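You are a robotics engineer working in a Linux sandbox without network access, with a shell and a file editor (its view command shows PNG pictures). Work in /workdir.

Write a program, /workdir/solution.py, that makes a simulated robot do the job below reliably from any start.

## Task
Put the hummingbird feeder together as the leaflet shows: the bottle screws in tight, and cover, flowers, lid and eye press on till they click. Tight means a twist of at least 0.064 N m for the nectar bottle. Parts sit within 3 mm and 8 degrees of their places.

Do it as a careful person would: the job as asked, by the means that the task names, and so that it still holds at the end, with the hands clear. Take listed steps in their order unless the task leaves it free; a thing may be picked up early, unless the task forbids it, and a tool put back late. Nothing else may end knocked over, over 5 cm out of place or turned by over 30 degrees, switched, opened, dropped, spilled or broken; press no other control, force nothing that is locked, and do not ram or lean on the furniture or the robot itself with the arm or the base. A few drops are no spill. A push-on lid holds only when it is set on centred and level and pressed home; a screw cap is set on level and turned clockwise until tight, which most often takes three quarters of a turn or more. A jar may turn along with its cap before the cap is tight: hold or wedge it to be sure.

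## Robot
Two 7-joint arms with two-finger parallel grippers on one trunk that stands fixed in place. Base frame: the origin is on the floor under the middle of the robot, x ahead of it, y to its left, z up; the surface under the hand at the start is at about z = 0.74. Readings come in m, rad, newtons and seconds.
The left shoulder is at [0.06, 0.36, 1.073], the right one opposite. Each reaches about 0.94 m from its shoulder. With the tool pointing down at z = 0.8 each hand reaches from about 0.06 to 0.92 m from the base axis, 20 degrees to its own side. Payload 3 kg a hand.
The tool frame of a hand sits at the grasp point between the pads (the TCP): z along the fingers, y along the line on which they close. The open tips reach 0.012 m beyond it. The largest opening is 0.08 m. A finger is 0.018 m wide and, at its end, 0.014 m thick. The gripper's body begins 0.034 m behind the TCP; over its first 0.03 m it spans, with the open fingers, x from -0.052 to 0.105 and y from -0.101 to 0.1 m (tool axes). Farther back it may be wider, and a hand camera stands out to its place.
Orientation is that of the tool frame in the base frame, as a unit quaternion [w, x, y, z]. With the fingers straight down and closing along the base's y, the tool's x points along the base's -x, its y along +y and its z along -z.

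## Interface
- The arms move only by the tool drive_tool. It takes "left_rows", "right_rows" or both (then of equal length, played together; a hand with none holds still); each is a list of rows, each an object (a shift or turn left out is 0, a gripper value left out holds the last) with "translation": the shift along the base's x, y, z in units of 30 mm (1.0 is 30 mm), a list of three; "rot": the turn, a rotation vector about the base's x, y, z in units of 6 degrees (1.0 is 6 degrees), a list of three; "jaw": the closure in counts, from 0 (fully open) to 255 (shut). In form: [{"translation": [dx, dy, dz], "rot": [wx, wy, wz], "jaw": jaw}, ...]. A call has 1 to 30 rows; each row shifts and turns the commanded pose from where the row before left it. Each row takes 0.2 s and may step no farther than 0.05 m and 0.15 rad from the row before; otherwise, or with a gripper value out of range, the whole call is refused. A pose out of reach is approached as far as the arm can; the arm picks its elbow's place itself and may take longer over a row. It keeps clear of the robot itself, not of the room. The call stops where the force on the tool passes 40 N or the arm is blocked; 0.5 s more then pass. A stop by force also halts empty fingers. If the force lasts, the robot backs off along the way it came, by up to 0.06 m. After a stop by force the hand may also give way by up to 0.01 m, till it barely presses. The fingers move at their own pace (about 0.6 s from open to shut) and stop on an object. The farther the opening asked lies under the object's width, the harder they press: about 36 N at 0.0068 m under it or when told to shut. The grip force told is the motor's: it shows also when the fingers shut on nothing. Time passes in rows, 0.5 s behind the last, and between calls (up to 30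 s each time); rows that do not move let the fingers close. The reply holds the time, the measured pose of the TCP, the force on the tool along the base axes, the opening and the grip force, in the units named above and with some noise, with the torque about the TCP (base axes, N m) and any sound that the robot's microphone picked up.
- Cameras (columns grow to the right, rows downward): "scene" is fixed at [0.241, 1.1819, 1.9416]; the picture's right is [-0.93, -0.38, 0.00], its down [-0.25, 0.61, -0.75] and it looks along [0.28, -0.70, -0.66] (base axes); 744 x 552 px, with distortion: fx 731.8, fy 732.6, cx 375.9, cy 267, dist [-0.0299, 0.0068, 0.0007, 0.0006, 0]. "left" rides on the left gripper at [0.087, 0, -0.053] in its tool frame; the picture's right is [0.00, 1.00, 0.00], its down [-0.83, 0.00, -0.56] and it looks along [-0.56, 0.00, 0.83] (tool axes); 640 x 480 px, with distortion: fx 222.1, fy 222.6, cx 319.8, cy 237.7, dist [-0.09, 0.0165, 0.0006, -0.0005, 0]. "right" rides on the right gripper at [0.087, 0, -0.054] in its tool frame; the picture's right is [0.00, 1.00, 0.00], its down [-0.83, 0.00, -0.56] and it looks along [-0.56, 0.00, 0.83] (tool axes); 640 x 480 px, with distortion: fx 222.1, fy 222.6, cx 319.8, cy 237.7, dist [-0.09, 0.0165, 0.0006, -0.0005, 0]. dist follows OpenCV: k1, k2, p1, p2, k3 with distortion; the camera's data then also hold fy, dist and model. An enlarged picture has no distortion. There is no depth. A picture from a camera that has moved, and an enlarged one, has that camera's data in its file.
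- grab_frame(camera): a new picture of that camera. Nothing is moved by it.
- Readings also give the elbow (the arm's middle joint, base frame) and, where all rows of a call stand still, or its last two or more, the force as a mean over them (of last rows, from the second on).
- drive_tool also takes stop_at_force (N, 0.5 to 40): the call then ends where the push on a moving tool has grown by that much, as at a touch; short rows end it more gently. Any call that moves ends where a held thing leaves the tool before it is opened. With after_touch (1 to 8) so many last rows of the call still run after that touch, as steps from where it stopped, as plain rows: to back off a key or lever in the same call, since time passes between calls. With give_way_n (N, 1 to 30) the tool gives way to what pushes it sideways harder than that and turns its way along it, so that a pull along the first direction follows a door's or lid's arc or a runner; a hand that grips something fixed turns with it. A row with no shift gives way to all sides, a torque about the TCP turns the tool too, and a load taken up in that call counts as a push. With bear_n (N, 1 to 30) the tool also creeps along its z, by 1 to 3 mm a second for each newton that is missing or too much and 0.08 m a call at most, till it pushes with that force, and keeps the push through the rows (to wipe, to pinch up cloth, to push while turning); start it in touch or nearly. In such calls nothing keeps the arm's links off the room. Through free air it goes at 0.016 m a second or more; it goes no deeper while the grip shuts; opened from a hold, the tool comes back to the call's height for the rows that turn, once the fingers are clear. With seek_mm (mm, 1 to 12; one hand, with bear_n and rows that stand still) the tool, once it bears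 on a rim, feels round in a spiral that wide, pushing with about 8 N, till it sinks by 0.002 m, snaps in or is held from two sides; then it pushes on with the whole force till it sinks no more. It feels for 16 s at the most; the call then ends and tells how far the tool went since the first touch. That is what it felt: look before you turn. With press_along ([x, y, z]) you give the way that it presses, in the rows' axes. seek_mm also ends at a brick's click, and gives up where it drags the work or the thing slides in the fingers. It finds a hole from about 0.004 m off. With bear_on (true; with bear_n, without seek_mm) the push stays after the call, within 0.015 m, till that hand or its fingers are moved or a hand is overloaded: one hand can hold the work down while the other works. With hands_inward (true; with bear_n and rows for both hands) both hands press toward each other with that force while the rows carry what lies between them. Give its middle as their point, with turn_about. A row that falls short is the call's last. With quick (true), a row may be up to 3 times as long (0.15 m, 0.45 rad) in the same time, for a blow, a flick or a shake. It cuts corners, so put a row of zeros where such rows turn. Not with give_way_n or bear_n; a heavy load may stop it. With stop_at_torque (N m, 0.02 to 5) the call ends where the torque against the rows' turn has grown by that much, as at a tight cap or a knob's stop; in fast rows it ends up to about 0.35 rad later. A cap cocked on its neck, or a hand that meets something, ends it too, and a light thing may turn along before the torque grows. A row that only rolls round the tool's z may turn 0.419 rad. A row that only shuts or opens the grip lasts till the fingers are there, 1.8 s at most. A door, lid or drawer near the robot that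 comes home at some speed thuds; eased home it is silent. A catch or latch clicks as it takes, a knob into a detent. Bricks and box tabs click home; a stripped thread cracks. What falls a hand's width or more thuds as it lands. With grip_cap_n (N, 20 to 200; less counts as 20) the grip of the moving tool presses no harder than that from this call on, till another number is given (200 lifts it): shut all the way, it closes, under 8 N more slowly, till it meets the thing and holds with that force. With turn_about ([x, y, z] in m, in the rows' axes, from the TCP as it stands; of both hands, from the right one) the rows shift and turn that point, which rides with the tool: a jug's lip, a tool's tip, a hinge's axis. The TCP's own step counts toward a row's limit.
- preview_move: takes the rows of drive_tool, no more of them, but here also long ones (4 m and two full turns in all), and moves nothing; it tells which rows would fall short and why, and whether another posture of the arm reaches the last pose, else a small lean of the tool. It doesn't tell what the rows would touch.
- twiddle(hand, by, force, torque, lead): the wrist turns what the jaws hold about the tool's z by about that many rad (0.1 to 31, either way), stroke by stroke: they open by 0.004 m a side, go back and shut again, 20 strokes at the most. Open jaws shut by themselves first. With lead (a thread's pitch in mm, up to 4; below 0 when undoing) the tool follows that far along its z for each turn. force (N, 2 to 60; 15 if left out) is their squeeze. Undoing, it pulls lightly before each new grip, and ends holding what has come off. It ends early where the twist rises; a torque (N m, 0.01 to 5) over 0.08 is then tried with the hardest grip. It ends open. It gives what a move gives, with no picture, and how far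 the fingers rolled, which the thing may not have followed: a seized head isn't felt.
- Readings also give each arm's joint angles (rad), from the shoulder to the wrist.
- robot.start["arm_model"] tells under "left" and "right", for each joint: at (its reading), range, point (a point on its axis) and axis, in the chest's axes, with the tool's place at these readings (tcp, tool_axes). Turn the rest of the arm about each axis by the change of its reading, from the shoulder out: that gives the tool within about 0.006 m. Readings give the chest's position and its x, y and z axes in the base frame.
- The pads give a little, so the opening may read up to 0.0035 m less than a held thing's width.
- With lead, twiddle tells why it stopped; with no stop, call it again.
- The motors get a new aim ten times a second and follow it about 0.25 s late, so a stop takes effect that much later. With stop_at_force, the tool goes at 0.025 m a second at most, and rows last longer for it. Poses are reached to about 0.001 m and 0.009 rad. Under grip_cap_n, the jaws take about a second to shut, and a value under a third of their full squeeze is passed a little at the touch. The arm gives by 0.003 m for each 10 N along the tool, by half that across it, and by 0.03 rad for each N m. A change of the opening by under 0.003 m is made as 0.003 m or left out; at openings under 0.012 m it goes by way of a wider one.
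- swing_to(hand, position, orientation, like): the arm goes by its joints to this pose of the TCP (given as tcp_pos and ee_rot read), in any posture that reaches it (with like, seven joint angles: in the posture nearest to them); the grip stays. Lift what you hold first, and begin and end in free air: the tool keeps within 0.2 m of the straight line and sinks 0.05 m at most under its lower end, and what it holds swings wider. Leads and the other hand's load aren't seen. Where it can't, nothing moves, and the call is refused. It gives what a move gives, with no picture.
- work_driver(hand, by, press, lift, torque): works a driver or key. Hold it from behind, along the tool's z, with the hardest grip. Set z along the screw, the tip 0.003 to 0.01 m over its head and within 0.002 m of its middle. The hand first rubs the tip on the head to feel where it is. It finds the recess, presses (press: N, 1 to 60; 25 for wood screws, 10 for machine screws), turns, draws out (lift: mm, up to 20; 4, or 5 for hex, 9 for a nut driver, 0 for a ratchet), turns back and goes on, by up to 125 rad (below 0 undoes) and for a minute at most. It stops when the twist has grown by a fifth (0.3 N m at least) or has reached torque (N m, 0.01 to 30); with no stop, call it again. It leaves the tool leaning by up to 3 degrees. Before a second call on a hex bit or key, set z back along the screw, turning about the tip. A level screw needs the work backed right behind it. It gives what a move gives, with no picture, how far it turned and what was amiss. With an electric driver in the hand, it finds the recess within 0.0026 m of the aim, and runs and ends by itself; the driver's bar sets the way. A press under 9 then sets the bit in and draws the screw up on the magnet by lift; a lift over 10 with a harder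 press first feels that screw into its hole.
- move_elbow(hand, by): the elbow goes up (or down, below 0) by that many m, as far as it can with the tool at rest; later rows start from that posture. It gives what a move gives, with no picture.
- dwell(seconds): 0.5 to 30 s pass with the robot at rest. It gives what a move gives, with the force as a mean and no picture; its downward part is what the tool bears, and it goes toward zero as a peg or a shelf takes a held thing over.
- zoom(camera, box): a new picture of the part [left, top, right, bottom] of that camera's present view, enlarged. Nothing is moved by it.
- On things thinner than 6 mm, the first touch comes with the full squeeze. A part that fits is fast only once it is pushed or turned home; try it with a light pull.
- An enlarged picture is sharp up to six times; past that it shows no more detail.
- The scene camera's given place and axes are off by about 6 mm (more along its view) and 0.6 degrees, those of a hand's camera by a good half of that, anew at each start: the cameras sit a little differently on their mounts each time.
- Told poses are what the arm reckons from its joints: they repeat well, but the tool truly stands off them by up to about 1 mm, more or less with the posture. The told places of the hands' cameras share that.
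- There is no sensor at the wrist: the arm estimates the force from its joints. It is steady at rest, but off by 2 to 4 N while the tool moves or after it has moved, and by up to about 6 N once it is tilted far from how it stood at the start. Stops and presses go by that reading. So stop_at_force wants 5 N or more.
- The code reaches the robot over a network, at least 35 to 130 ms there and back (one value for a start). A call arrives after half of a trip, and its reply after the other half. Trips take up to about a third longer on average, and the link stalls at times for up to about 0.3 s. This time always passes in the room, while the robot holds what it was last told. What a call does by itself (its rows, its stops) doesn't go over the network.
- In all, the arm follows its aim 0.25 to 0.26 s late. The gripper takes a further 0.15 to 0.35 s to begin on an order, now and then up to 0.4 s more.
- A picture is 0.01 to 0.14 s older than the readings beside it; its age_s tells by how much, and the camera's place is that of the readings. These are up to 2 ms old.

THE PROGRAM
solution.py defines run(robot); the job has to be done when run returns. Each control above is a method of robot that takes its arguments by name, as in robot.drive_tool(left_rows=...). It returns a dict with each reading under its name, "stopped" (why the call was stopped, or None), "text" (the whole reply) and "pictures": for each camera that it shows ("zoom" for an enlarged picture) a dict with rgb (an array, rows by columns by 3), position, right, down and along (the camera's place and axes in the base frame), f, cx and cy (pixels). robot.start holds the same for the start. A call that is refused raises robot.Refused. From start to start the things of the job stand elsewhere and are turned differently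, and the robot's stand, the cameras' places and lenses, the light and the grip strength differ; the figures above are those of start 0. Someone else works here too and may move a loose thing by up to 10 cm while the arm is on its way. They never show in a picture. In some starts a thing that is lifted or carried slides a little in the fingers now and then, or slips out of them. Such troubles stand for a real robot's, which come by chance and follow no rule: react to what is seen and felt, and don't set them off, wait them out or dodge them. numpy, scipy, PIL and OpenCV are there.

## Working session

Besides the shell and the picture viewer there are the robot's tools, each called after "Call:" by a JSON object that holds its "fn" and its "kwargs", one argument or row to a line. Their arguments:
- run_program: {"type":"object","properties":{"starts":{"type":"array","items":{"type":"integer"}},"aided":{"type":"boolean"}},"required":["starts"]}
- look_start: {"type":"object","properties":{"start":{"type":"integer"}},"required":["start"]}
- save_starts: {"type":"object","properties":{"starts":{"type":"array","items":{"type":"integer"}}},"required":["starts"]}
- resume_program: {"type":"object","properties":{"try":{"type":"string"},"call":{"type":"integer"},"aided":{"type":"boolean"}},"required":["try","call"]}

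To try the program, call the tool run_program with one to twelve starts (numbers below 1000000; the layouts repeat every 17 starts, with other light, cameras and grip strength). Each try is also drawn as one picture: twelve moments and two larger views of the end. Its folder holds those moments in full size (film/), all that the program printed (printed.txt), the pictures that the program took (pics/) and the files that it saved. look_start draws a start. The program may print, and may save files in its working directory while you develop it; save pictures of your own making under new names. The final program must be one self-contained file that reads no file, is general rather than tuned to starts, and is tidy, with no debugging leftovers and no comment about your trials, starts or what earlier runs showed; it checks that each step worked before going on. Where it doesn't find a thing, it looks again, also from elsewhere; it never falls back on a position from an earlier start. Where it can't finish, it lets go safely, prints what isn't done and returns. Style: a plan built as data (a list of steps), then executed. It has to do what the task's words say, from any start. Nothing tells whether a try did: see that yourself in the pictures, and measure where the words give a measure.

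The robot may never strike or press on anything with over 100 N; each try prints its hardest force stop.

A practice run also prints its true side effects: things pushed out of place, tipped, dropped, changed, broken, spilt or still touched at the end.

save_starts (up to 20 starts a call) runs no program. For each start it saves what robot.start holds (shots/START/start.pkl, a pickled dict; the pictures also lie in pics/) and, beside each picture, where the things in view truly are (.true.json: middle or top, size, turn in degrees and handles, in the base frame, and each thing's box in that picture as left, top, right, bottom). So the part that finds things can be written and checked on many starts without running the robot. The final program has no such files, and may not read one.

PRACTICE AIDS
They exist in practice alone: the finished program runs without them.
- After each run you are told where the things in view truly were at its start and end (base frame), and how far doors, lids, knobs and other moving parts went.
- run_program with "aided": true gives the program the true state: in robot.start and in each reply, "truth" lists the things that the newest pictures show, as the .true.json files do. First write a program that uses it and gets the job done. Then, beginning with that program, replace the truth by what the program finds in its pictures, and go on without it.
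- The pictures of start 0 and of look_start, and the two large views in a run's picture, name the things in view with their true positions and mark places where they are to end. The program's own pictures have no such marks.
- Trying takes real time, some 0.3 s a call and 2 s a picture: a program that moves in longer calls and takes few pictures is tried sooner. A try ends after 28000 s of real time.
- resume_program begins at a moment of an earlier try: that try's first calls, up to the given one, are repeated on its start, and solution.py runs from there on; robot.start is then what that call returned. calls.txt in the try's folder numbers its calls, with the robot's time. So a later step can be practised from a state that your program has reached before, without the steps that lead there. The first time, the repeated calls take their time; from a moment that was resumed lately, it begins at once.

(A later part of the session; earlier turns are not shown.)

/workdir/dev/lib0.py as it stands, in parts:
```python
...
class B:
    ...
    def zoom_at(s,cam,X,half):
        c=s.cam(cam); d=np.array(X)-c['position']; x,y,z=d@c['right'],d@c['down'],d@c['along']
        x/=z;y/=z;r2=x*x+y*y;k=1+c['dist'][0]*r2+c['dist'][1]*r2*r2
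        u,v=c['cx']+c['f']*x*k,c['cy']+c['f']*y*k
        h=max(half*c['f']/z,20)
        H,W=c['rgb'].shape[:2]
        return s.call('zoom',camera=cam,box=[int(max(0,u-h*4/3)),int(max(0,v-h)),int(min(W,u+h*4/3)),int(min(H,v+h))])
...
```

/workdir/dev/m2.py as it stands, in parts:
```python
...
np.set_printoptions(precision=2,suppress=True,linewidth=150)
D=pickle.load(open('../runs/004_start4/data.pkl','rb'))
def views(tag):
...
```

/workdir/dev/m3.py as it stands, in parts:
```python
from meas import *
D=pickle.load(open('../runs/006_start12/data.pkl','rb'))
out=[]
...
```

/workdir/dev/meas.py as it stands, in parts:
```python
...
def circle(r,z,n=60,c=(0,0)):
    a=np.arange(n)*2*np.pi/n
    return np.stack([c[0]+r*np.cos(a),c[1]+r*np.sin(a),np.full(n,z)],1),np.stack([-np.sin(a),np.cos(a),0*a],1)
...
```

View /tmp/a.png

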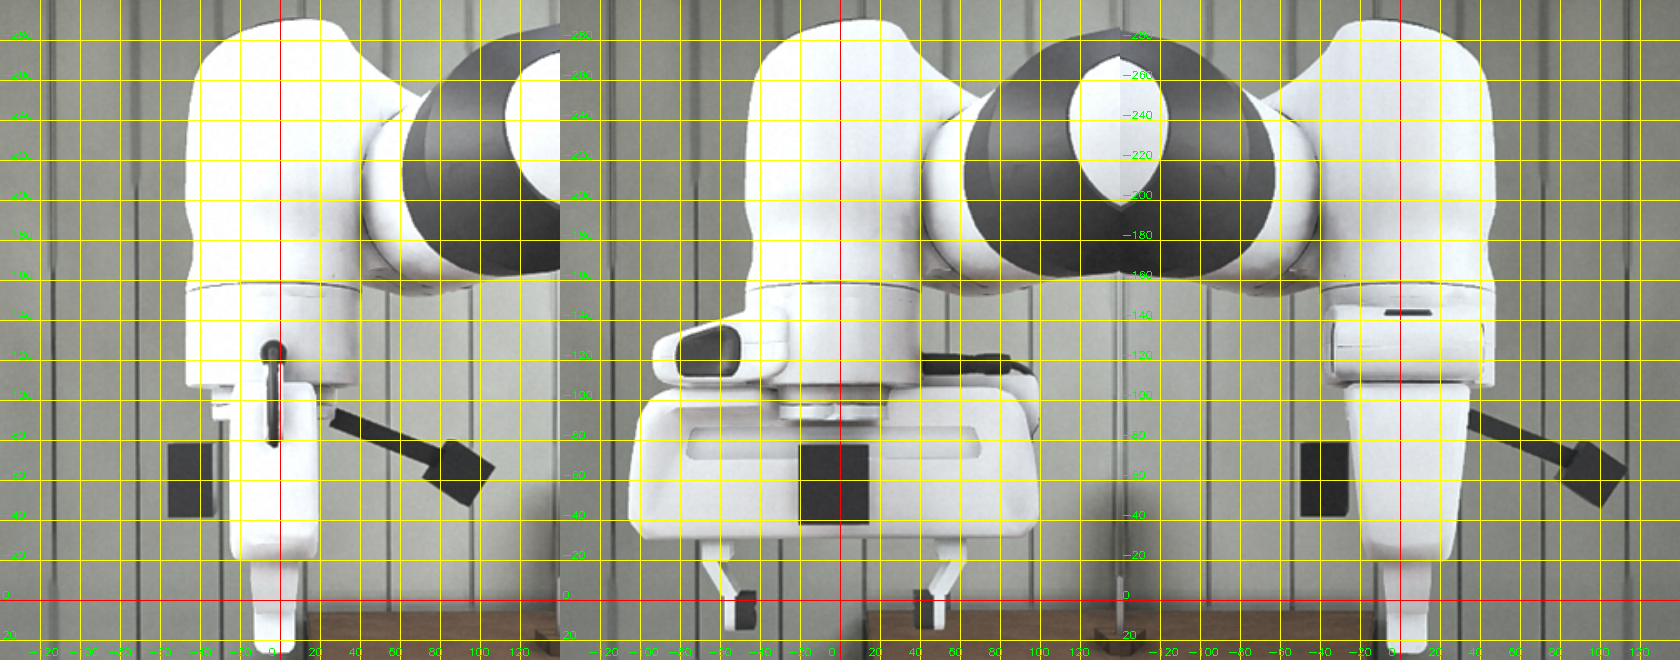

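```bash
cd /workdir/dev; cat > p1_geom.py <<'E'
import itertools
from dataclasses import dataclass, field

import cv2
import numpy as np
from scipy.spatial.transform import Rotation

MM = 0.001
DEG = np.pi / 180
UP = np.array([0.0, 0.0, 1.0])
EYE3 = np.eye(3)
DOWN = np.diag([-1.0, 1.0, -1.0])  # fingers down, closing along y, camera towards the robot
SIDES = ("left", "right")


class Setback(Exception):
    """A step did not work out; looking again and trying anew may help."""


# ---------------------------------------------------------------- geometry

def turn(vector):
    """Rotation matrices from rotation vectors."""
    vector = np.asarray(vector, float)
    return Rotation.from_rotvec(vector.reshape(-1, 3)).as_matrix().reshape(vector.shape + (3,))


def about(axis, angle):
    return turn(np.multiply.outer(angle, np.asarray(axis, float)))


def frame(rotation=EYE3, place=(0.0, 0.0, 0.0)):
    """4 x 4 poses; both arguments may be stacks."""
    rotation, place = np.asarray(rotation, float), np.asarray(place, float)
    pose = np.zeros(np.broadcast_shapes(rotation.shape[:-2], place.shape[:-1]) + (4, 4))
    pose[..., :3, :3], pose[..., :3, 3], pose[..., 3, 3] = rotation, place, 1.0
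    return pose


def shifted(pose, shift):
    return frame(pose[..., :3, :3], pose[..., :3, 3] + shift)


def inverse(pose):
    return np.linalg.inv(pose)


def apply(pose, points):
    return points @ np.swapaxes(pose[..., :3, :3], -1, -2) + pose[..., None, :3, 3]


def spot(pose, point):
    return pose[..., :3, :3] @ np.asarray(point, float) + pose[..., :3, 3]


def norm(vectors):
    return np.linalg.norm(vectors, axis=-1)


def unit(vectors):
    return vectors / (norm(vectors)[..., None] + 1e-12)


def dot(a, b):
    return np.sum(a * b, axis=-1)


def angle_between(a, b):
    return np.arctan2(norm(np.cross(a, b)), dot(a, b))


def wrap(angle, period=2 * np.pi):
    return (angle + period / 2) % period - period / 2


def heading(vector):
    return np.arctan2(vector[..., 1], vector[..., 0])


def level(angle):
    """Horizontal unit vectors."""
    return np.stack([np.cos(angle), np.sin(angle), np.zeros_like(angle)], -1)


def swing(a, b):
    """The shortest rotation vector that takes direction a to direction b."""
    return unit(np.cross(a, b)) * angle_between(a, b)[..., None]


def grid(*axes):
    return np.stack(np.meshgrid(*axes, indexing="ij"), -1).reshape(-1, len(axes))


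# ---------------------------------------------------------------- shapes

class Piece:
    """A profile of (radius, height) in mm, swept round the z axis of `at`.

    The profile runs with the material on its left. `lobes` gives it five petals, `marks`
    are profile points where the colour changes, and a `hole` is cut from the other pieces.
    """

    CELL = 0.1

    def __init__(self, profile, sides=48, at=np.eye(4), lobes=0.0, marks=(), hole=False):
        profile = np.array(profile, float)
        self.sides, self.lobes, self.hole, self.into = sides, lobes, hole, inverse(at)
        angles = np.arange(sides) * 2 * np.pi / sides
        rim = level(angles) * (1 + lobes * np.cos(5 * angles))[:, None]
        corner = apply(at, (profile[:, :1, None] * rim + profile[:, 1:, None] * UP) * MM)
        beside = np.roll(corner, -1, 1)
        normal = unit(np.cross(beside[1:] - corner[:-1], corner[1:] - beside[:-1]) / MM ** 2)
        closed = np.allclose(profile[0], profile[-1])
        below = np.concatenate([normal[-1:] if closed else normal[:1], normal[:-1]])
        marked = np.isin(np.arange(len(normal)), marks).repeat(sides)
        self.start = np.concatenate([corner[:-1], corner[:-1]]).reshape(-1, 3)
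        self.end = np.concatenate([beside[:-1], corner[1:]]).reshape(-1, 3)
        self.faces = np.stack([np.concatenate([normal, normal]).reshape(-1, 3),
                               np.concatenate([below, np.roll(normal, 1, 1)]).reshape(-1, 3)], 1)
        self.crease = dot(self.faces[:, 0], self.faces[:, 1]) < np.cos(38 * DEG)
        self.crease[:len(marked)] |= marked
        self.floor = profile[:, 1].min() - 1
        cells = np.round((profile - [0, self.floor]) / self.CELL).astype(np.int32)
        self.section = np.zeros(cells.max(0)[::-1] + 10, np.uint8)
        cv2.fillPoly(self.section, [cells], 1)
        self.section = (cv2.dilate if hole else cv2.erode)(self.section, np.ones((5, 5)))

    def holds(self, points):
        local = apply(self.into, points) / MM
        radius = np.hypot(local[..., 0], local[..., 1])
        if self.lobes:
            radius /= 1 + self.lobes * np.cos(5 * heading(local))
        elif self.sides < 30:
            half = np.pi / self.sides
            radius *= np.cos(heading(local) % (2 * half) - half) / np.cos(half)
        rows, columns = self.section.shape
        row = np.clip((local[..., 2] - self.floor) / self.CELL, 0, rows - 1).astype(int)
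        return self.section[row, np.minimum(radius / self.CELL, columns - 1).astype(int)] > 0


class Shape:
    """Pieces joined into one body, which can tell its outline from any viewpoint."""

    def __init__(self, pieces, step, clear=False):
        self.pieces, self.clear = pieces, clear
        start, end, faces, crease = (np.concatenate([getattr(piece, name) for piece in pieces])
                                     for name in ("start", "end", "faces", "crease"))
        length = norm(end - start)
        count = np.ceil(length / (step * MM) - 1e-3).astype(int)
        self.edge = np.repeat(np.arange(len(count)), count)
        self.share = (np.arange(len(self.edge)) - (np.cumsum(count) - count)[self.edge] + 0.5) / count[self.edge]
        self.points = start[self.edge] + self.share[:, None] * (end - start)[self.edge]
        self.tangents = unit(end - start)[self.edge]
        self.lengths = (length / np.maximum(count, 1))[self.edge]
        self.faces, self.crease = faces[self.edge], crease[self.edge]
        low, high = self.points.min(0), self.points.max(0)
        self.middle = np.array([0, 0, (low[2] + high[2]) / 2])
        self.radius = norm(self.points - self.middle).max()

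    def holds(self, points):
        inside = np.zeros(points.shape[:-1], bool)
        for piece in self.pieces:
            inside = inside & ~piece.holds(points) if piece.hole else inside | piece.holds(points)
        return inside

    def hides(self, points, eye):
        """Which points are hidden from the eye by this body (all in the body's frame)."""
        hidden = np.zeros(len(points), bool)
        ray = unit(eye - points)
        nearest = dot(self.middle - points, ray)
        half = self.radius ** 2 - norm(points + ray * nearest[:, None] - self.middle) ** 2
        near = np.flatnonzero((half > 0) & (nearest > -self.radius))
        if len(near) and not self.clear:
            enter = np.maximum(nearest[near] - np.sqrt(half[near]), 0.4 * MM)
            leave = np.maximum(nearest[near] + np.sqrt(half[near]), enter)
            depth = enter[:, None] + (leave - enter)[:, None] * np.linspace(0, 1, 40) ** 1.6
            hidden[near] = self.holds(points[near, None] + ray[near, None] * depth[..., None]).any(1)
        return hidden

    def outline(self, eye, most):
        """Indices of up to `most` evenly spread points on the edges that show, and which are silhouette."""
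        ray = unit(eye - self.points)
        facing = np.einsum("nij,nj->ni", self.faces, ray) > 0
        silhouette = facing[:, 0] != facing[:, 1]
        index = np.flatnonzero(silhouette | (self.crease & (facing[:, 0] | self.clear)))
        run = np.cumsum(self.lengths[index] * norm(np.cross(self.tangents[index], ray[index])))
        index = index[np.unique(np.searchsorted(run, (np.arange(most) + 0.5) / most * run[-1]))]
        index = index[~self.hides(self.points[index], eye)]
        return index, silhouette[index]


def torus(radius, tube, sides, at):
    angles = np.linspace(0, 2 * np.pi, 13)
    return Piece(np.stack([radius + tube * np.cos(angles), tube * np.sin(angles)], 1), sides, at)


def box(x, y, z, at=np.eye(4)):
    """A block between the given (low, high) bounds in mm."""
    stretch = np.diag([(x[1] - x[0]) / 10, (y[1] - y[0]) / 10, 1.0]) @ about(UP, 45 * DEG)
    side = 10 / np.sqrt(2)
    return Piece([(0, z[0]), (side, z[0]), (side, z[1]), (0, z[1])], 4,
                 at @ frame(stretch, np.array([np.mean(x), np.mean(y), 0]) * MM))

E
cat > p3_view.py <<'E'

# ---------------------------------------------------------------- pictures

def hand_blocks(gap):
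    """The hand in its tool frame, as maps from the unit cube to each of its blocks."""
    def block(x, y, z, lean=0.0):
        size = np.diag([x[1] - x[0], y[1] - y[0], z[1] - z[0]]).astype(float)
        size[1, 2] = lean
        return frame(size * MM, np.array([x[0], y[0], z[0]]) * MM)

    half = gap / MM / 2
    finger = [block((-9, 9), (half, half + 14), (-7.5, 12)),
              block((-10, 10), (half + 16, half + 27), (-25, -7.5), lean=-10.5),
              block((-10.5, 10.5), (half + 10, half + 27), (-34, -25))]
    body = [block((-21, 21), (-102, 102), (-60, -34)), block((-29, 29), (-102, 102), (-112, -60)),
            block((-52, -29), (-17, 17), (-79, -41)), block((74, 110), (-15, 15), (-81, -46))]
    return np.array(finger + [np.diag([1.0, -1, 1, 1]) @ b for b in finger] + body)


def behind_blocks(points, eye, blocks):
    into = inverse(blocks)
    start, ray = apply(into, points), apply(into, eye[None]) - apply(into, points)
    ray[np.abs(ray) < 1e-9] = 1e-9
    a, b = (0.02 - start) / ray, (0.98 - start) / ray
    enter, leave = np.minimum(a, b).max(-1), np.maximum(a, b).min(-1)
    return ((enter < leave) & (leave > 0) & (enter < 1)).any(0)


class View:
    """A picture with the pose of its camera; `blocks` are the parts of the hand that it may show."""

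    def __init__(self, picture, pose, blocks=None):
        self.rgb, self.pose, self.blocks = picture["rgb"], pose, blocks
        self.focal = np.array([picture["f"], picture.get("fy", picture["f"])])
        self.centre = np.array([picture["cx"], picture["cy"]])
        self.dist = np.asarray(picture.get("dist", np.zeros(5)), float)
        self.size = np.array(self.rgb.shape[1::-1])
        self.eye = pose[:3, 3]
        self.cache = {}

    def project(self, points):
        local = (points - self.eye) @ self.pose[:3, :3]
        plane = local[..., :2] / np.maximum(local[..., 2:], 1e-4)
        if self.dist.any():
            square = np.minimum(dot(plane, plane), 6.0)[..., None]
            plane = plane * (1 + self.dist[0] * square + self.dist[1] * square ** 2)
        return plane * self.focal + self.centre

    def shows(self, points, border=3):
        pixels = self.project(points)
        inside = ((pixels > border) & (pixels < self.size - 1 - border)).all(-1)
        if self.blocks is not None and inside.any():
            inside[inside] = ~behind_blocks(points[inside], self.eye, self.blocks)
        return inside

    def scale(self, point):
        """Pixels per metre at a point."""
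        return self.focal[0] / max((point - self.eye) @ self.pose[:3, 2], 1e-3)

    def smooth(self, blur):
        """Colours on a scale where a step counts by its ratio, in shade as in sunlight."""
        if blur not in self.cache:
            self.cache[blur] = cv2.GaussianBlur(100 * np.log(self.rgb.astype(np.float32) + 40), (0, 0), blur)
        return self.cache[blur]

    def edges(self, reach):
        """Edge strength times (cos, sin) of twice the edge's direction, spread over `reach` pixels."""
        key = ("edges", max(1, round(reach)))
        if key not in self.cache:
            gx, gy = (cv2.Sobel(self.smooth(1.2), cv2.CV_32F, *order) / 8 for order in ((1, 0), (0, 1)))
            power = dot(gx, gx) + dot(gy, gy)
            field_ = np.stack([dot(gx, gx) - dot(gy, gy), 2 * dot(gx, gy)], -1) / (power + 3.0 ** 2)[..., None]
            self.cache[key] = cv2.GaussianBlur(field_, (0, 0), key[1]) * np.hypot(1, key[1] / 2)
        return self.cache[key]


def sample(image, pixels):
    pixels = pixels.astype(np.float32)
    return cv2.remap(image, pixels[..., 0], pixels[..., 1], cv2.INTER_LINEAR, borderMode=cv2.BORDER_REPLICATE)


def trace(shape, pose, view, most, others=()):
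    """The visible outline: indices, points, pixels, unit normals in the picture and weights."""
    index, silhouette = shape.outline(spot(inverse(pose), view.eye), most)
    points = apply(pose, shape.points[index])
    seen = view.shows(points)
    for other, place in others:
        into = inverse(place)
        seen[seen] = ~other.hides(apply(into, points[seen]), spot(into, view.eye))
    index, points = index[seen], points[seen]
    pixels = view.project(points)
    along = unit(view.project(points + 1e-4 * shape.tangents[index] @ pose[:3, :3].T) - pixels)
    return index, points, pixels, along[:, ::-1] * [-1, 1], np.where(silhouette[seen], 1.0, 0.5)


def find_edges(view, pixels, normals, reach):
    """Along each normal, the offset of the best edge within `reach` pixels and how sure it is."""
    steps = np.arange(-np.ceil(reach) - 2, np.ceil(reach) + 2.1, 0.5)
    colours = sample(view.smooth(0.9), pixels[:, None] + steps[:, None] * normals[:, None])
    slope, steps = norm(colours[:, 2:] - colours[:, :-2]), steps[2:-2]
    before, here, after = slope[:, :-2], slope[:, 1:-1], slope[:, 2:]
    sure = np.where((here >= before) & (here > after), here ** 2 / (here ** 2 + 4.0 ** 2), 0)
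    best = (sure * np.exp(-0.5 * (steps / reach) ** 2)).argmax(1)
    before, here, after, sure = (a[np.arange(len(best)), best] for a in (before, here, after, sure))
    return steps[best] + 0.25 * (before - after) / np.minimum(before - 2 * here + after, -1e-6), sure


@dataclass
class Match:
    """A shape fitted to pictures; `support` is the share of its outline that lies on edges."""
    pose: np.ndarray
    support: float
    seen: int = 0


def refine(shape, pose, views, slack, reaches=(1.5, 1.0, 0.6, 0.4, 0.3), axes=EYE3, others=(), most=320):
    """Pull a shape's outline onto the edges of the views.

    `slack` is how far it may shift (mm) along and turn (degrees) about the `axes`; `reaches` is how
    far, in mm, edges are looked for in each round.
    """
    stiff = np.diag(1 / (np.array(slack, float) * np.repeat([MM, DEG], 3)) ** 2)
    first, moved = pose, np.zeros(6)
    pivot = spot(first, shape.middle)
    for reach in reaches:
        rows, misses, weights, widths = [], [], [], []
        for view in views:
            _, points, pixels, normals, weight = trace(shape, pose, view, most, others)
            if len(points) < 6:
                continue
            width = max(reach * MM * view.scale(pivot), 2.0)
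            miss, sure = find_edges(view, pixels, normals, width)
            pull = np.stack([dot(view.project(points + 1e-4 * axis) - pixels, normals) for axis in EYE3], 1) / 1e-4
            arm = points - spot(pose, shape.middle)
            rows.append(np.hstack([pull @ axes, np.cross(arm, pull) @ axes]))
            misses.append(miss), weights.append(weight * sure), widths.append(np.full(len(miss), width / 3))
        if not rows:
            return Match(first, 0.0)
        rows, misses, weights, widths = map(np.concatenate, (rows, misses, weights, widths))
        step = np.zeros(6)
        for narrowing in (2.0, 1.4, 1.0, 1.0):
            trust = 0.3 * weights / ((widths * narrowing) ** 2 + (misses - rows @ step) ** 2)
            step = np.linalg.solve((rows.T * trust) @ rows + stiff, (rows.T * trust) @ misses - stiff @ moved)
        moved = moved + step
        spin = turn(axes @ moved[3:])
        pose = frame(spin @ first[:3, :3], spin @ (first[:3, 3] - pivot) + pivot + axes @ moved[:3])
    hits = total = seen = 0
    for view in views:
        _, points, pixels, normals, weight = trace(shape, pose, view, most, others)
        if len(points) >= 6:
            width = max(0.3 * MM * view.scale(pivot), 1.3)
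            miss, sure = find_edges(view, pixels, normals, width)
            hits += weight @ (sure * np.exp(-0.5 * (miss / width) ** 4))
            total, seen = total + weight.sum(), seen + len(points)
    return Match(pose, hits / max(total, 20), seen)


def scan(shape, poses, shifts, views, grain, others=(), keep=4):
    """The best few of the given poses, each moved by the shift that lays its outline best on edges."""
    found = []
    for pose in poses:
        score, total = np.zeros(len(shifts)), 0.0
        for view in views:
            _, points, _, normals, weight = trace(shape, pose, view, 130, others)
            if len(points) >= 6:
                edges = view.edges(0.5 * grain * view.scale(points[0]))
                doubled = np.stack([normals[:, 0] ** 2 - normals[:, 1] ** 2, 2 * normals[:, 0] * normals[:, 1]], 1)
                score += np.minimum(dot(sample(edges, view.project(points + shifts[:, None])), doubled), 1) @ weight
                total += weight.sum()
        found.append((score.max() / (total + 8), shifted(pose, shifts[score.argmax()])))
    return [pose for _, pose in sorted(found, key=lambda pair: -pair[0])[:keep]]
E
cat > shapefit.py <<'E'
exec(open('/workdir/dev/p1_geom.py').read()); exec(open('/workdir/dev/p3_view.py').read())
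import pickle
np.set_printoptions(precision=2,suppress=True,linewidth=170)
def quat2R(q): return Rotation.from_quat([q[1],q[2],q[3],q[0]]).as_matrix()
def campose(p):
    R=np.array([p['right'],p['down'],p['along']]).T; u,_,vt=np.linalg.svd(R); return frame(u@vt,p['position'])
RUNS={4:'004_start4',12:'006_start12',15:'006_start15',9:'006_start9'}
DATA={s:pickle.load(open(f'/workdir/runs/{r}/data.pkl','rb')) for s,r in RUNS.items()}
import json
def truth(s,name):
    o={}
    for c in ('scene','left','right'):
        for t in json.load(open(f'/workdir/shots/{s}/pics/000_{c}.true.json'))['things']:
            if t['name']==name: o[tuple(t['centre'])]=t
    return list(o.values())
def mkview(d,cal):
    tool=frame(quat2R(d['rot']),d['tcp']); c=campose(d['pic'])
    c=frame(c[:3,:3]@turn(cal[3:]),c[:3,3]+tool[:3,:3]@cal[:3])
    v=View(d['pic'],c,tool@hand_blocks(d['gap'])[:7]); v.tool=tool; v.raw=campose(d['pic']); v.d=d
    return v
def overlay(items,out,cols=4,w=480):
    ims=[]
    for shape,pose,v in items:
        im=v.rgb.copy(); _,_,px,_,wt=trace(shape,pose,v,400)
        for p,k in zip(px,wt): cv2.circle(im,(int(p[0]*16),int(p[1]*16)),16,(0,255,0) if k==1 else (0,160,255),-1,cv2.LINE_AA,4)
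        ims.append(cv2.resize(im,(w,w*3//4),interpolation=cv2.INTER_AREA))
    while len(ims)%cols: ims.append(ims[0]*0)
    cv2.imwrite(out,np.vstack([np.hstack(ims[i:i+cols]) for i in range(0,len(ims),cols)])[...,::-1])
def fitshape(make,par,sig,groups,reaches,slack=(3,3,0.15,0.05,0.05,20),cal=None,viewsig=0.15):
    """groups: list of [pose, views]; returns params. cal: if given, list of per-group 6-vectors that are also fitted"""
    names=list(par); p0=np.array([par[k] for k in names],float); p=p0.copy(); sg=np.array([sig.get(k,sig['*']) for k in names]); n=len(p)
    nv=sum(len(g[1]) for g in groups); G=len(groups); N=n+12*G+3*nv
    acc=np.zeros(N); pri=np.concatenate([sg]+[np.array(slack)*np.repeat([MM,DEG],3)]*G+[np.repeat([4e-3,1e-2],3) if cal is not None else np.full(6,1e-9)]*G+[np.full(3*nv,viewsig*MM)])
    for reach in reaches:
        S=make(dict(zip(names,p)))
        def ends(S): return np.concatenate([q.start for q in S.pieces]),np.concatenate([q.end for q in S.pieces])
        dS=[]
        for k in range(n):
            q=p.copy(); q[k]+=1e-3; a,b=ends(make(dict(zip(names,q)))); dS.append((a[S.edge]+S.share[:,None]*(b-a)[S.edge]-S.points)/1e-3)
        dS=np.array(dS); J=[];r=[];W=[];Wd=[]; vi=0
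        for gi,(pose,views) in enumerate(groups):
            for v in views:
                o=n+12*G+3*vi; vi+=1; ps=shifted(pose,acc[o:o+3])
                idx,pts,px,nr,w=trace(S,ps,v,500)
                if len(idx)<6: continue
                width=max(reach*MM*v.scale(pts[0]),2); miss,sure=find_edges(v,px,nr,width)
                pull=np.stack([dot(v.project(pts+1e-4*a)-px,nr) for a in EYE3],1)/1e-4
                j=np.zeros((len(idx),N)); j[:,:n]=np.einsum('kni,ni->nk',dS[:,idx],pull@pose[:3,:3])
                j[:,n+6*gi:n+6*gi+6]=np.hstack([pull,np.cross(pts-pose[:3,3],pull)])
                j[:,n+6*G+6*gi:n+6*G+6*gi+6]=-np.hstack([pull@v.tool[:3,:3],np.cross(pts-v.eye,pull)@v.pose[:3,:3]])
                j[:,o:o+3]=pull; J.append(j);r.append(miss);W.append(w*sure);Wd.append(np.full(len(idx),width/3))
        J,r,W,Wd=map(np.concatenate,(J,r,W,Wd)); st=np.zeros(N)
        for nar in (2,1.4,1,1,1):
            t=0.3*W/((Wd*nar)**2+(r-J@st)**2); Js=J*pri
            st=np.linalg.solve((Js.T*t)@Js+np.eye(N),(Js.T*t)@r-acc/pri)*pri
        acc+=st; p=p0+acc[:n]
        for gi,g in enumerate(groups):
            s=st[n+6*gi:n+6*gi+6]; g[0]=frame(turn(s[3:])@g[0][:3,:3],g[0][:3,3]+s[:3])
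            if cal is not None:
                cal[gi]+=st[n+6*G+6*gi:n+6*G+6*gi+6]
                for v in g[1]:
                    v.pose=frame(v.raw[:3,:3]@turn(cal[gi][3:]),v.raw[:3,3]+v.tool[:3,:3]@cal[gi][:3]); v.eye=v.pose[:3,3]
    print('median miss px',np.median(abs(r)).round(2),'view shifts rms mm',(acc[n+12*G:].std()/MM).round(2))
    res=dict(zip(names,np.round(p,2).tolist())); print(res)
    for g in groups: print('  pose',g[0][:3,3]/MM,'tilt',(angle_between(g[0][:3,2],UP)/DEG).round(1),'yaw',(heading(g[0][:3,0])/DEG).round(1))
    return res
E
cat > m4.py <<'E'
exec(open('shapefit.py').read())
def cover(p):
    R,t,b,Rc,H,Ri,c,rh,ch,Rh=[p[k] for k in 'R t b Rc H Ri c rh ch Rh'.split()]
    body=Piece([(8,0),(54,0),(55,1),(55,b),(R,b),(R,t),(Rc,t),(Rc,H-p['co']),(Rc-p['co'],H),(Ri+c,H),(Ri,H-c),(Ri,t+2),(8,t+2),(8,0)],72)
    holes=[Piece([(0,t+1),(rh+ch,t+1),(rh+ch+0.001,t),(rh+ch,t),(rh,t-ch),(rh,t-10),(0,t-10)][0:0]+[(0,t+0.001),(rh+ch+0.3,t+0.001),(rh+ch,t),(rh,t-ch),(rh,t-10),(0,t-10)],16,frame(place=Rh*MM*level(k*72*DEG)),hole=True) for k in range(0)]
    for k in range(5):
        h=Piece([(rh+ch+0.1,t),(rh+ch,t),(rh,t-ch),(rh,1),(0,1),(0,t),(rh+ch+0.1,t)],20,frame(place=Rh*MM*level(k*72*DEG)),hole=True)
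        kill=np.ones(len(h.start),bool); kill[20:60]=False; h.end[kill]=h.start[kill]; holes.append(h)
    return Shape([body]+holes,4)
par=dict(R=60,t=14,b=8,Rc=21,H=34,Ri=15.3,c=1.6,rh=3.9,ch=1,Rh=43,co=0.4)
cal=[np.zeros(6) for s in RUNS]; groups=[]
for s in RUNS:
    t=truth(s,'feeder cover')[0]
    groups.append([frame(about(UP,t['yaw']*DEG),t['centre'][:2]+[0.74]),[mkview(d,np.zeros(6)) for d in DATA[s] if d['tag']=='cover']])
fitshape(cover,par,{'*':0.01},groups,[4,3,2,1.5,1],slack=(3,3,1,0.05,0.05,20),cal=cal)
par=fitshape(cover,par,{'*':0.5,'t':0.01,'R':0.01},groups,[0.8,0.6,0.5,0.5,0.5],slack=(3,3,1,0.05,0.05,20),cal=cal,viewsig=0.2)
print(np.array(cal)*1000); pickle.dump(dict(zip(RUNS,cal)),open('cal.pkl','wb'))
overlay([(cover(par),g[0],g[1][k]) for g in groups for k in (0,5,11)],'/tmp/a.png')
E
time python3 m4.py
```

```text
median miss px 0.5 view shifts rms mm 0.09
{'R': 60.01, 't': 14.03, 'b': 8.0, 'Rc': 20.97, 'H': 33.97, 'Ri': 15.3, 'c': 1.6, 'rh': 3.94, 'ch': 1.0, 'Rh': 43.01, 'co': 0.42}
  pose [768.41 410.16 739.82] tilt 0.0 yaw 98.9
  pose [632.7  239.35 740.38] tilt 0.0 yaw 172.6
  pose [766.27 295.26 740.91] tilt 0.0 yaw 88.0
  pose [846.07 298.9  740.92] tilt 0.1 yaw 143.6
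median miss px 0.26 view shifts rms mm 0.11
{'R': 60.0, 't': 14.0, 'b': 7.0, 'Rc': 20.98, 'H': 33.08, 'Ri': 15.39, 'c': 1.54, 'rh': 4.22, 'ch': 1.03, 'Rh': 43.05, 'co': 0.59}
  pose [768.4  410.15 740.2 ] tilt 0.0 yaw 99.0
  pose [632.69 239.34 740.73] tilt 0.1 yaw 172.6
  pose [766.29 295.25 741.29] tilt 0.1 yaw 88.0
  pose [846.11 298.86 741.3 ] tilt 0.1 yaw 143.7
[[ 0.39 -1.4   1.35 -8.04  3.5  -1.5 ]
 [ 0.65 -1.04 -4.11 -1.22 -2.1   4.8 ]
 [ 3.27 -2.12 -2.1   0.19  3.16 -2.02]
 [ 0.41 -2.67 -5.09 -3.81 -2.02  0.99]]
real	0m7.578s
user	0m9.535s
sys	0m1.011s
```

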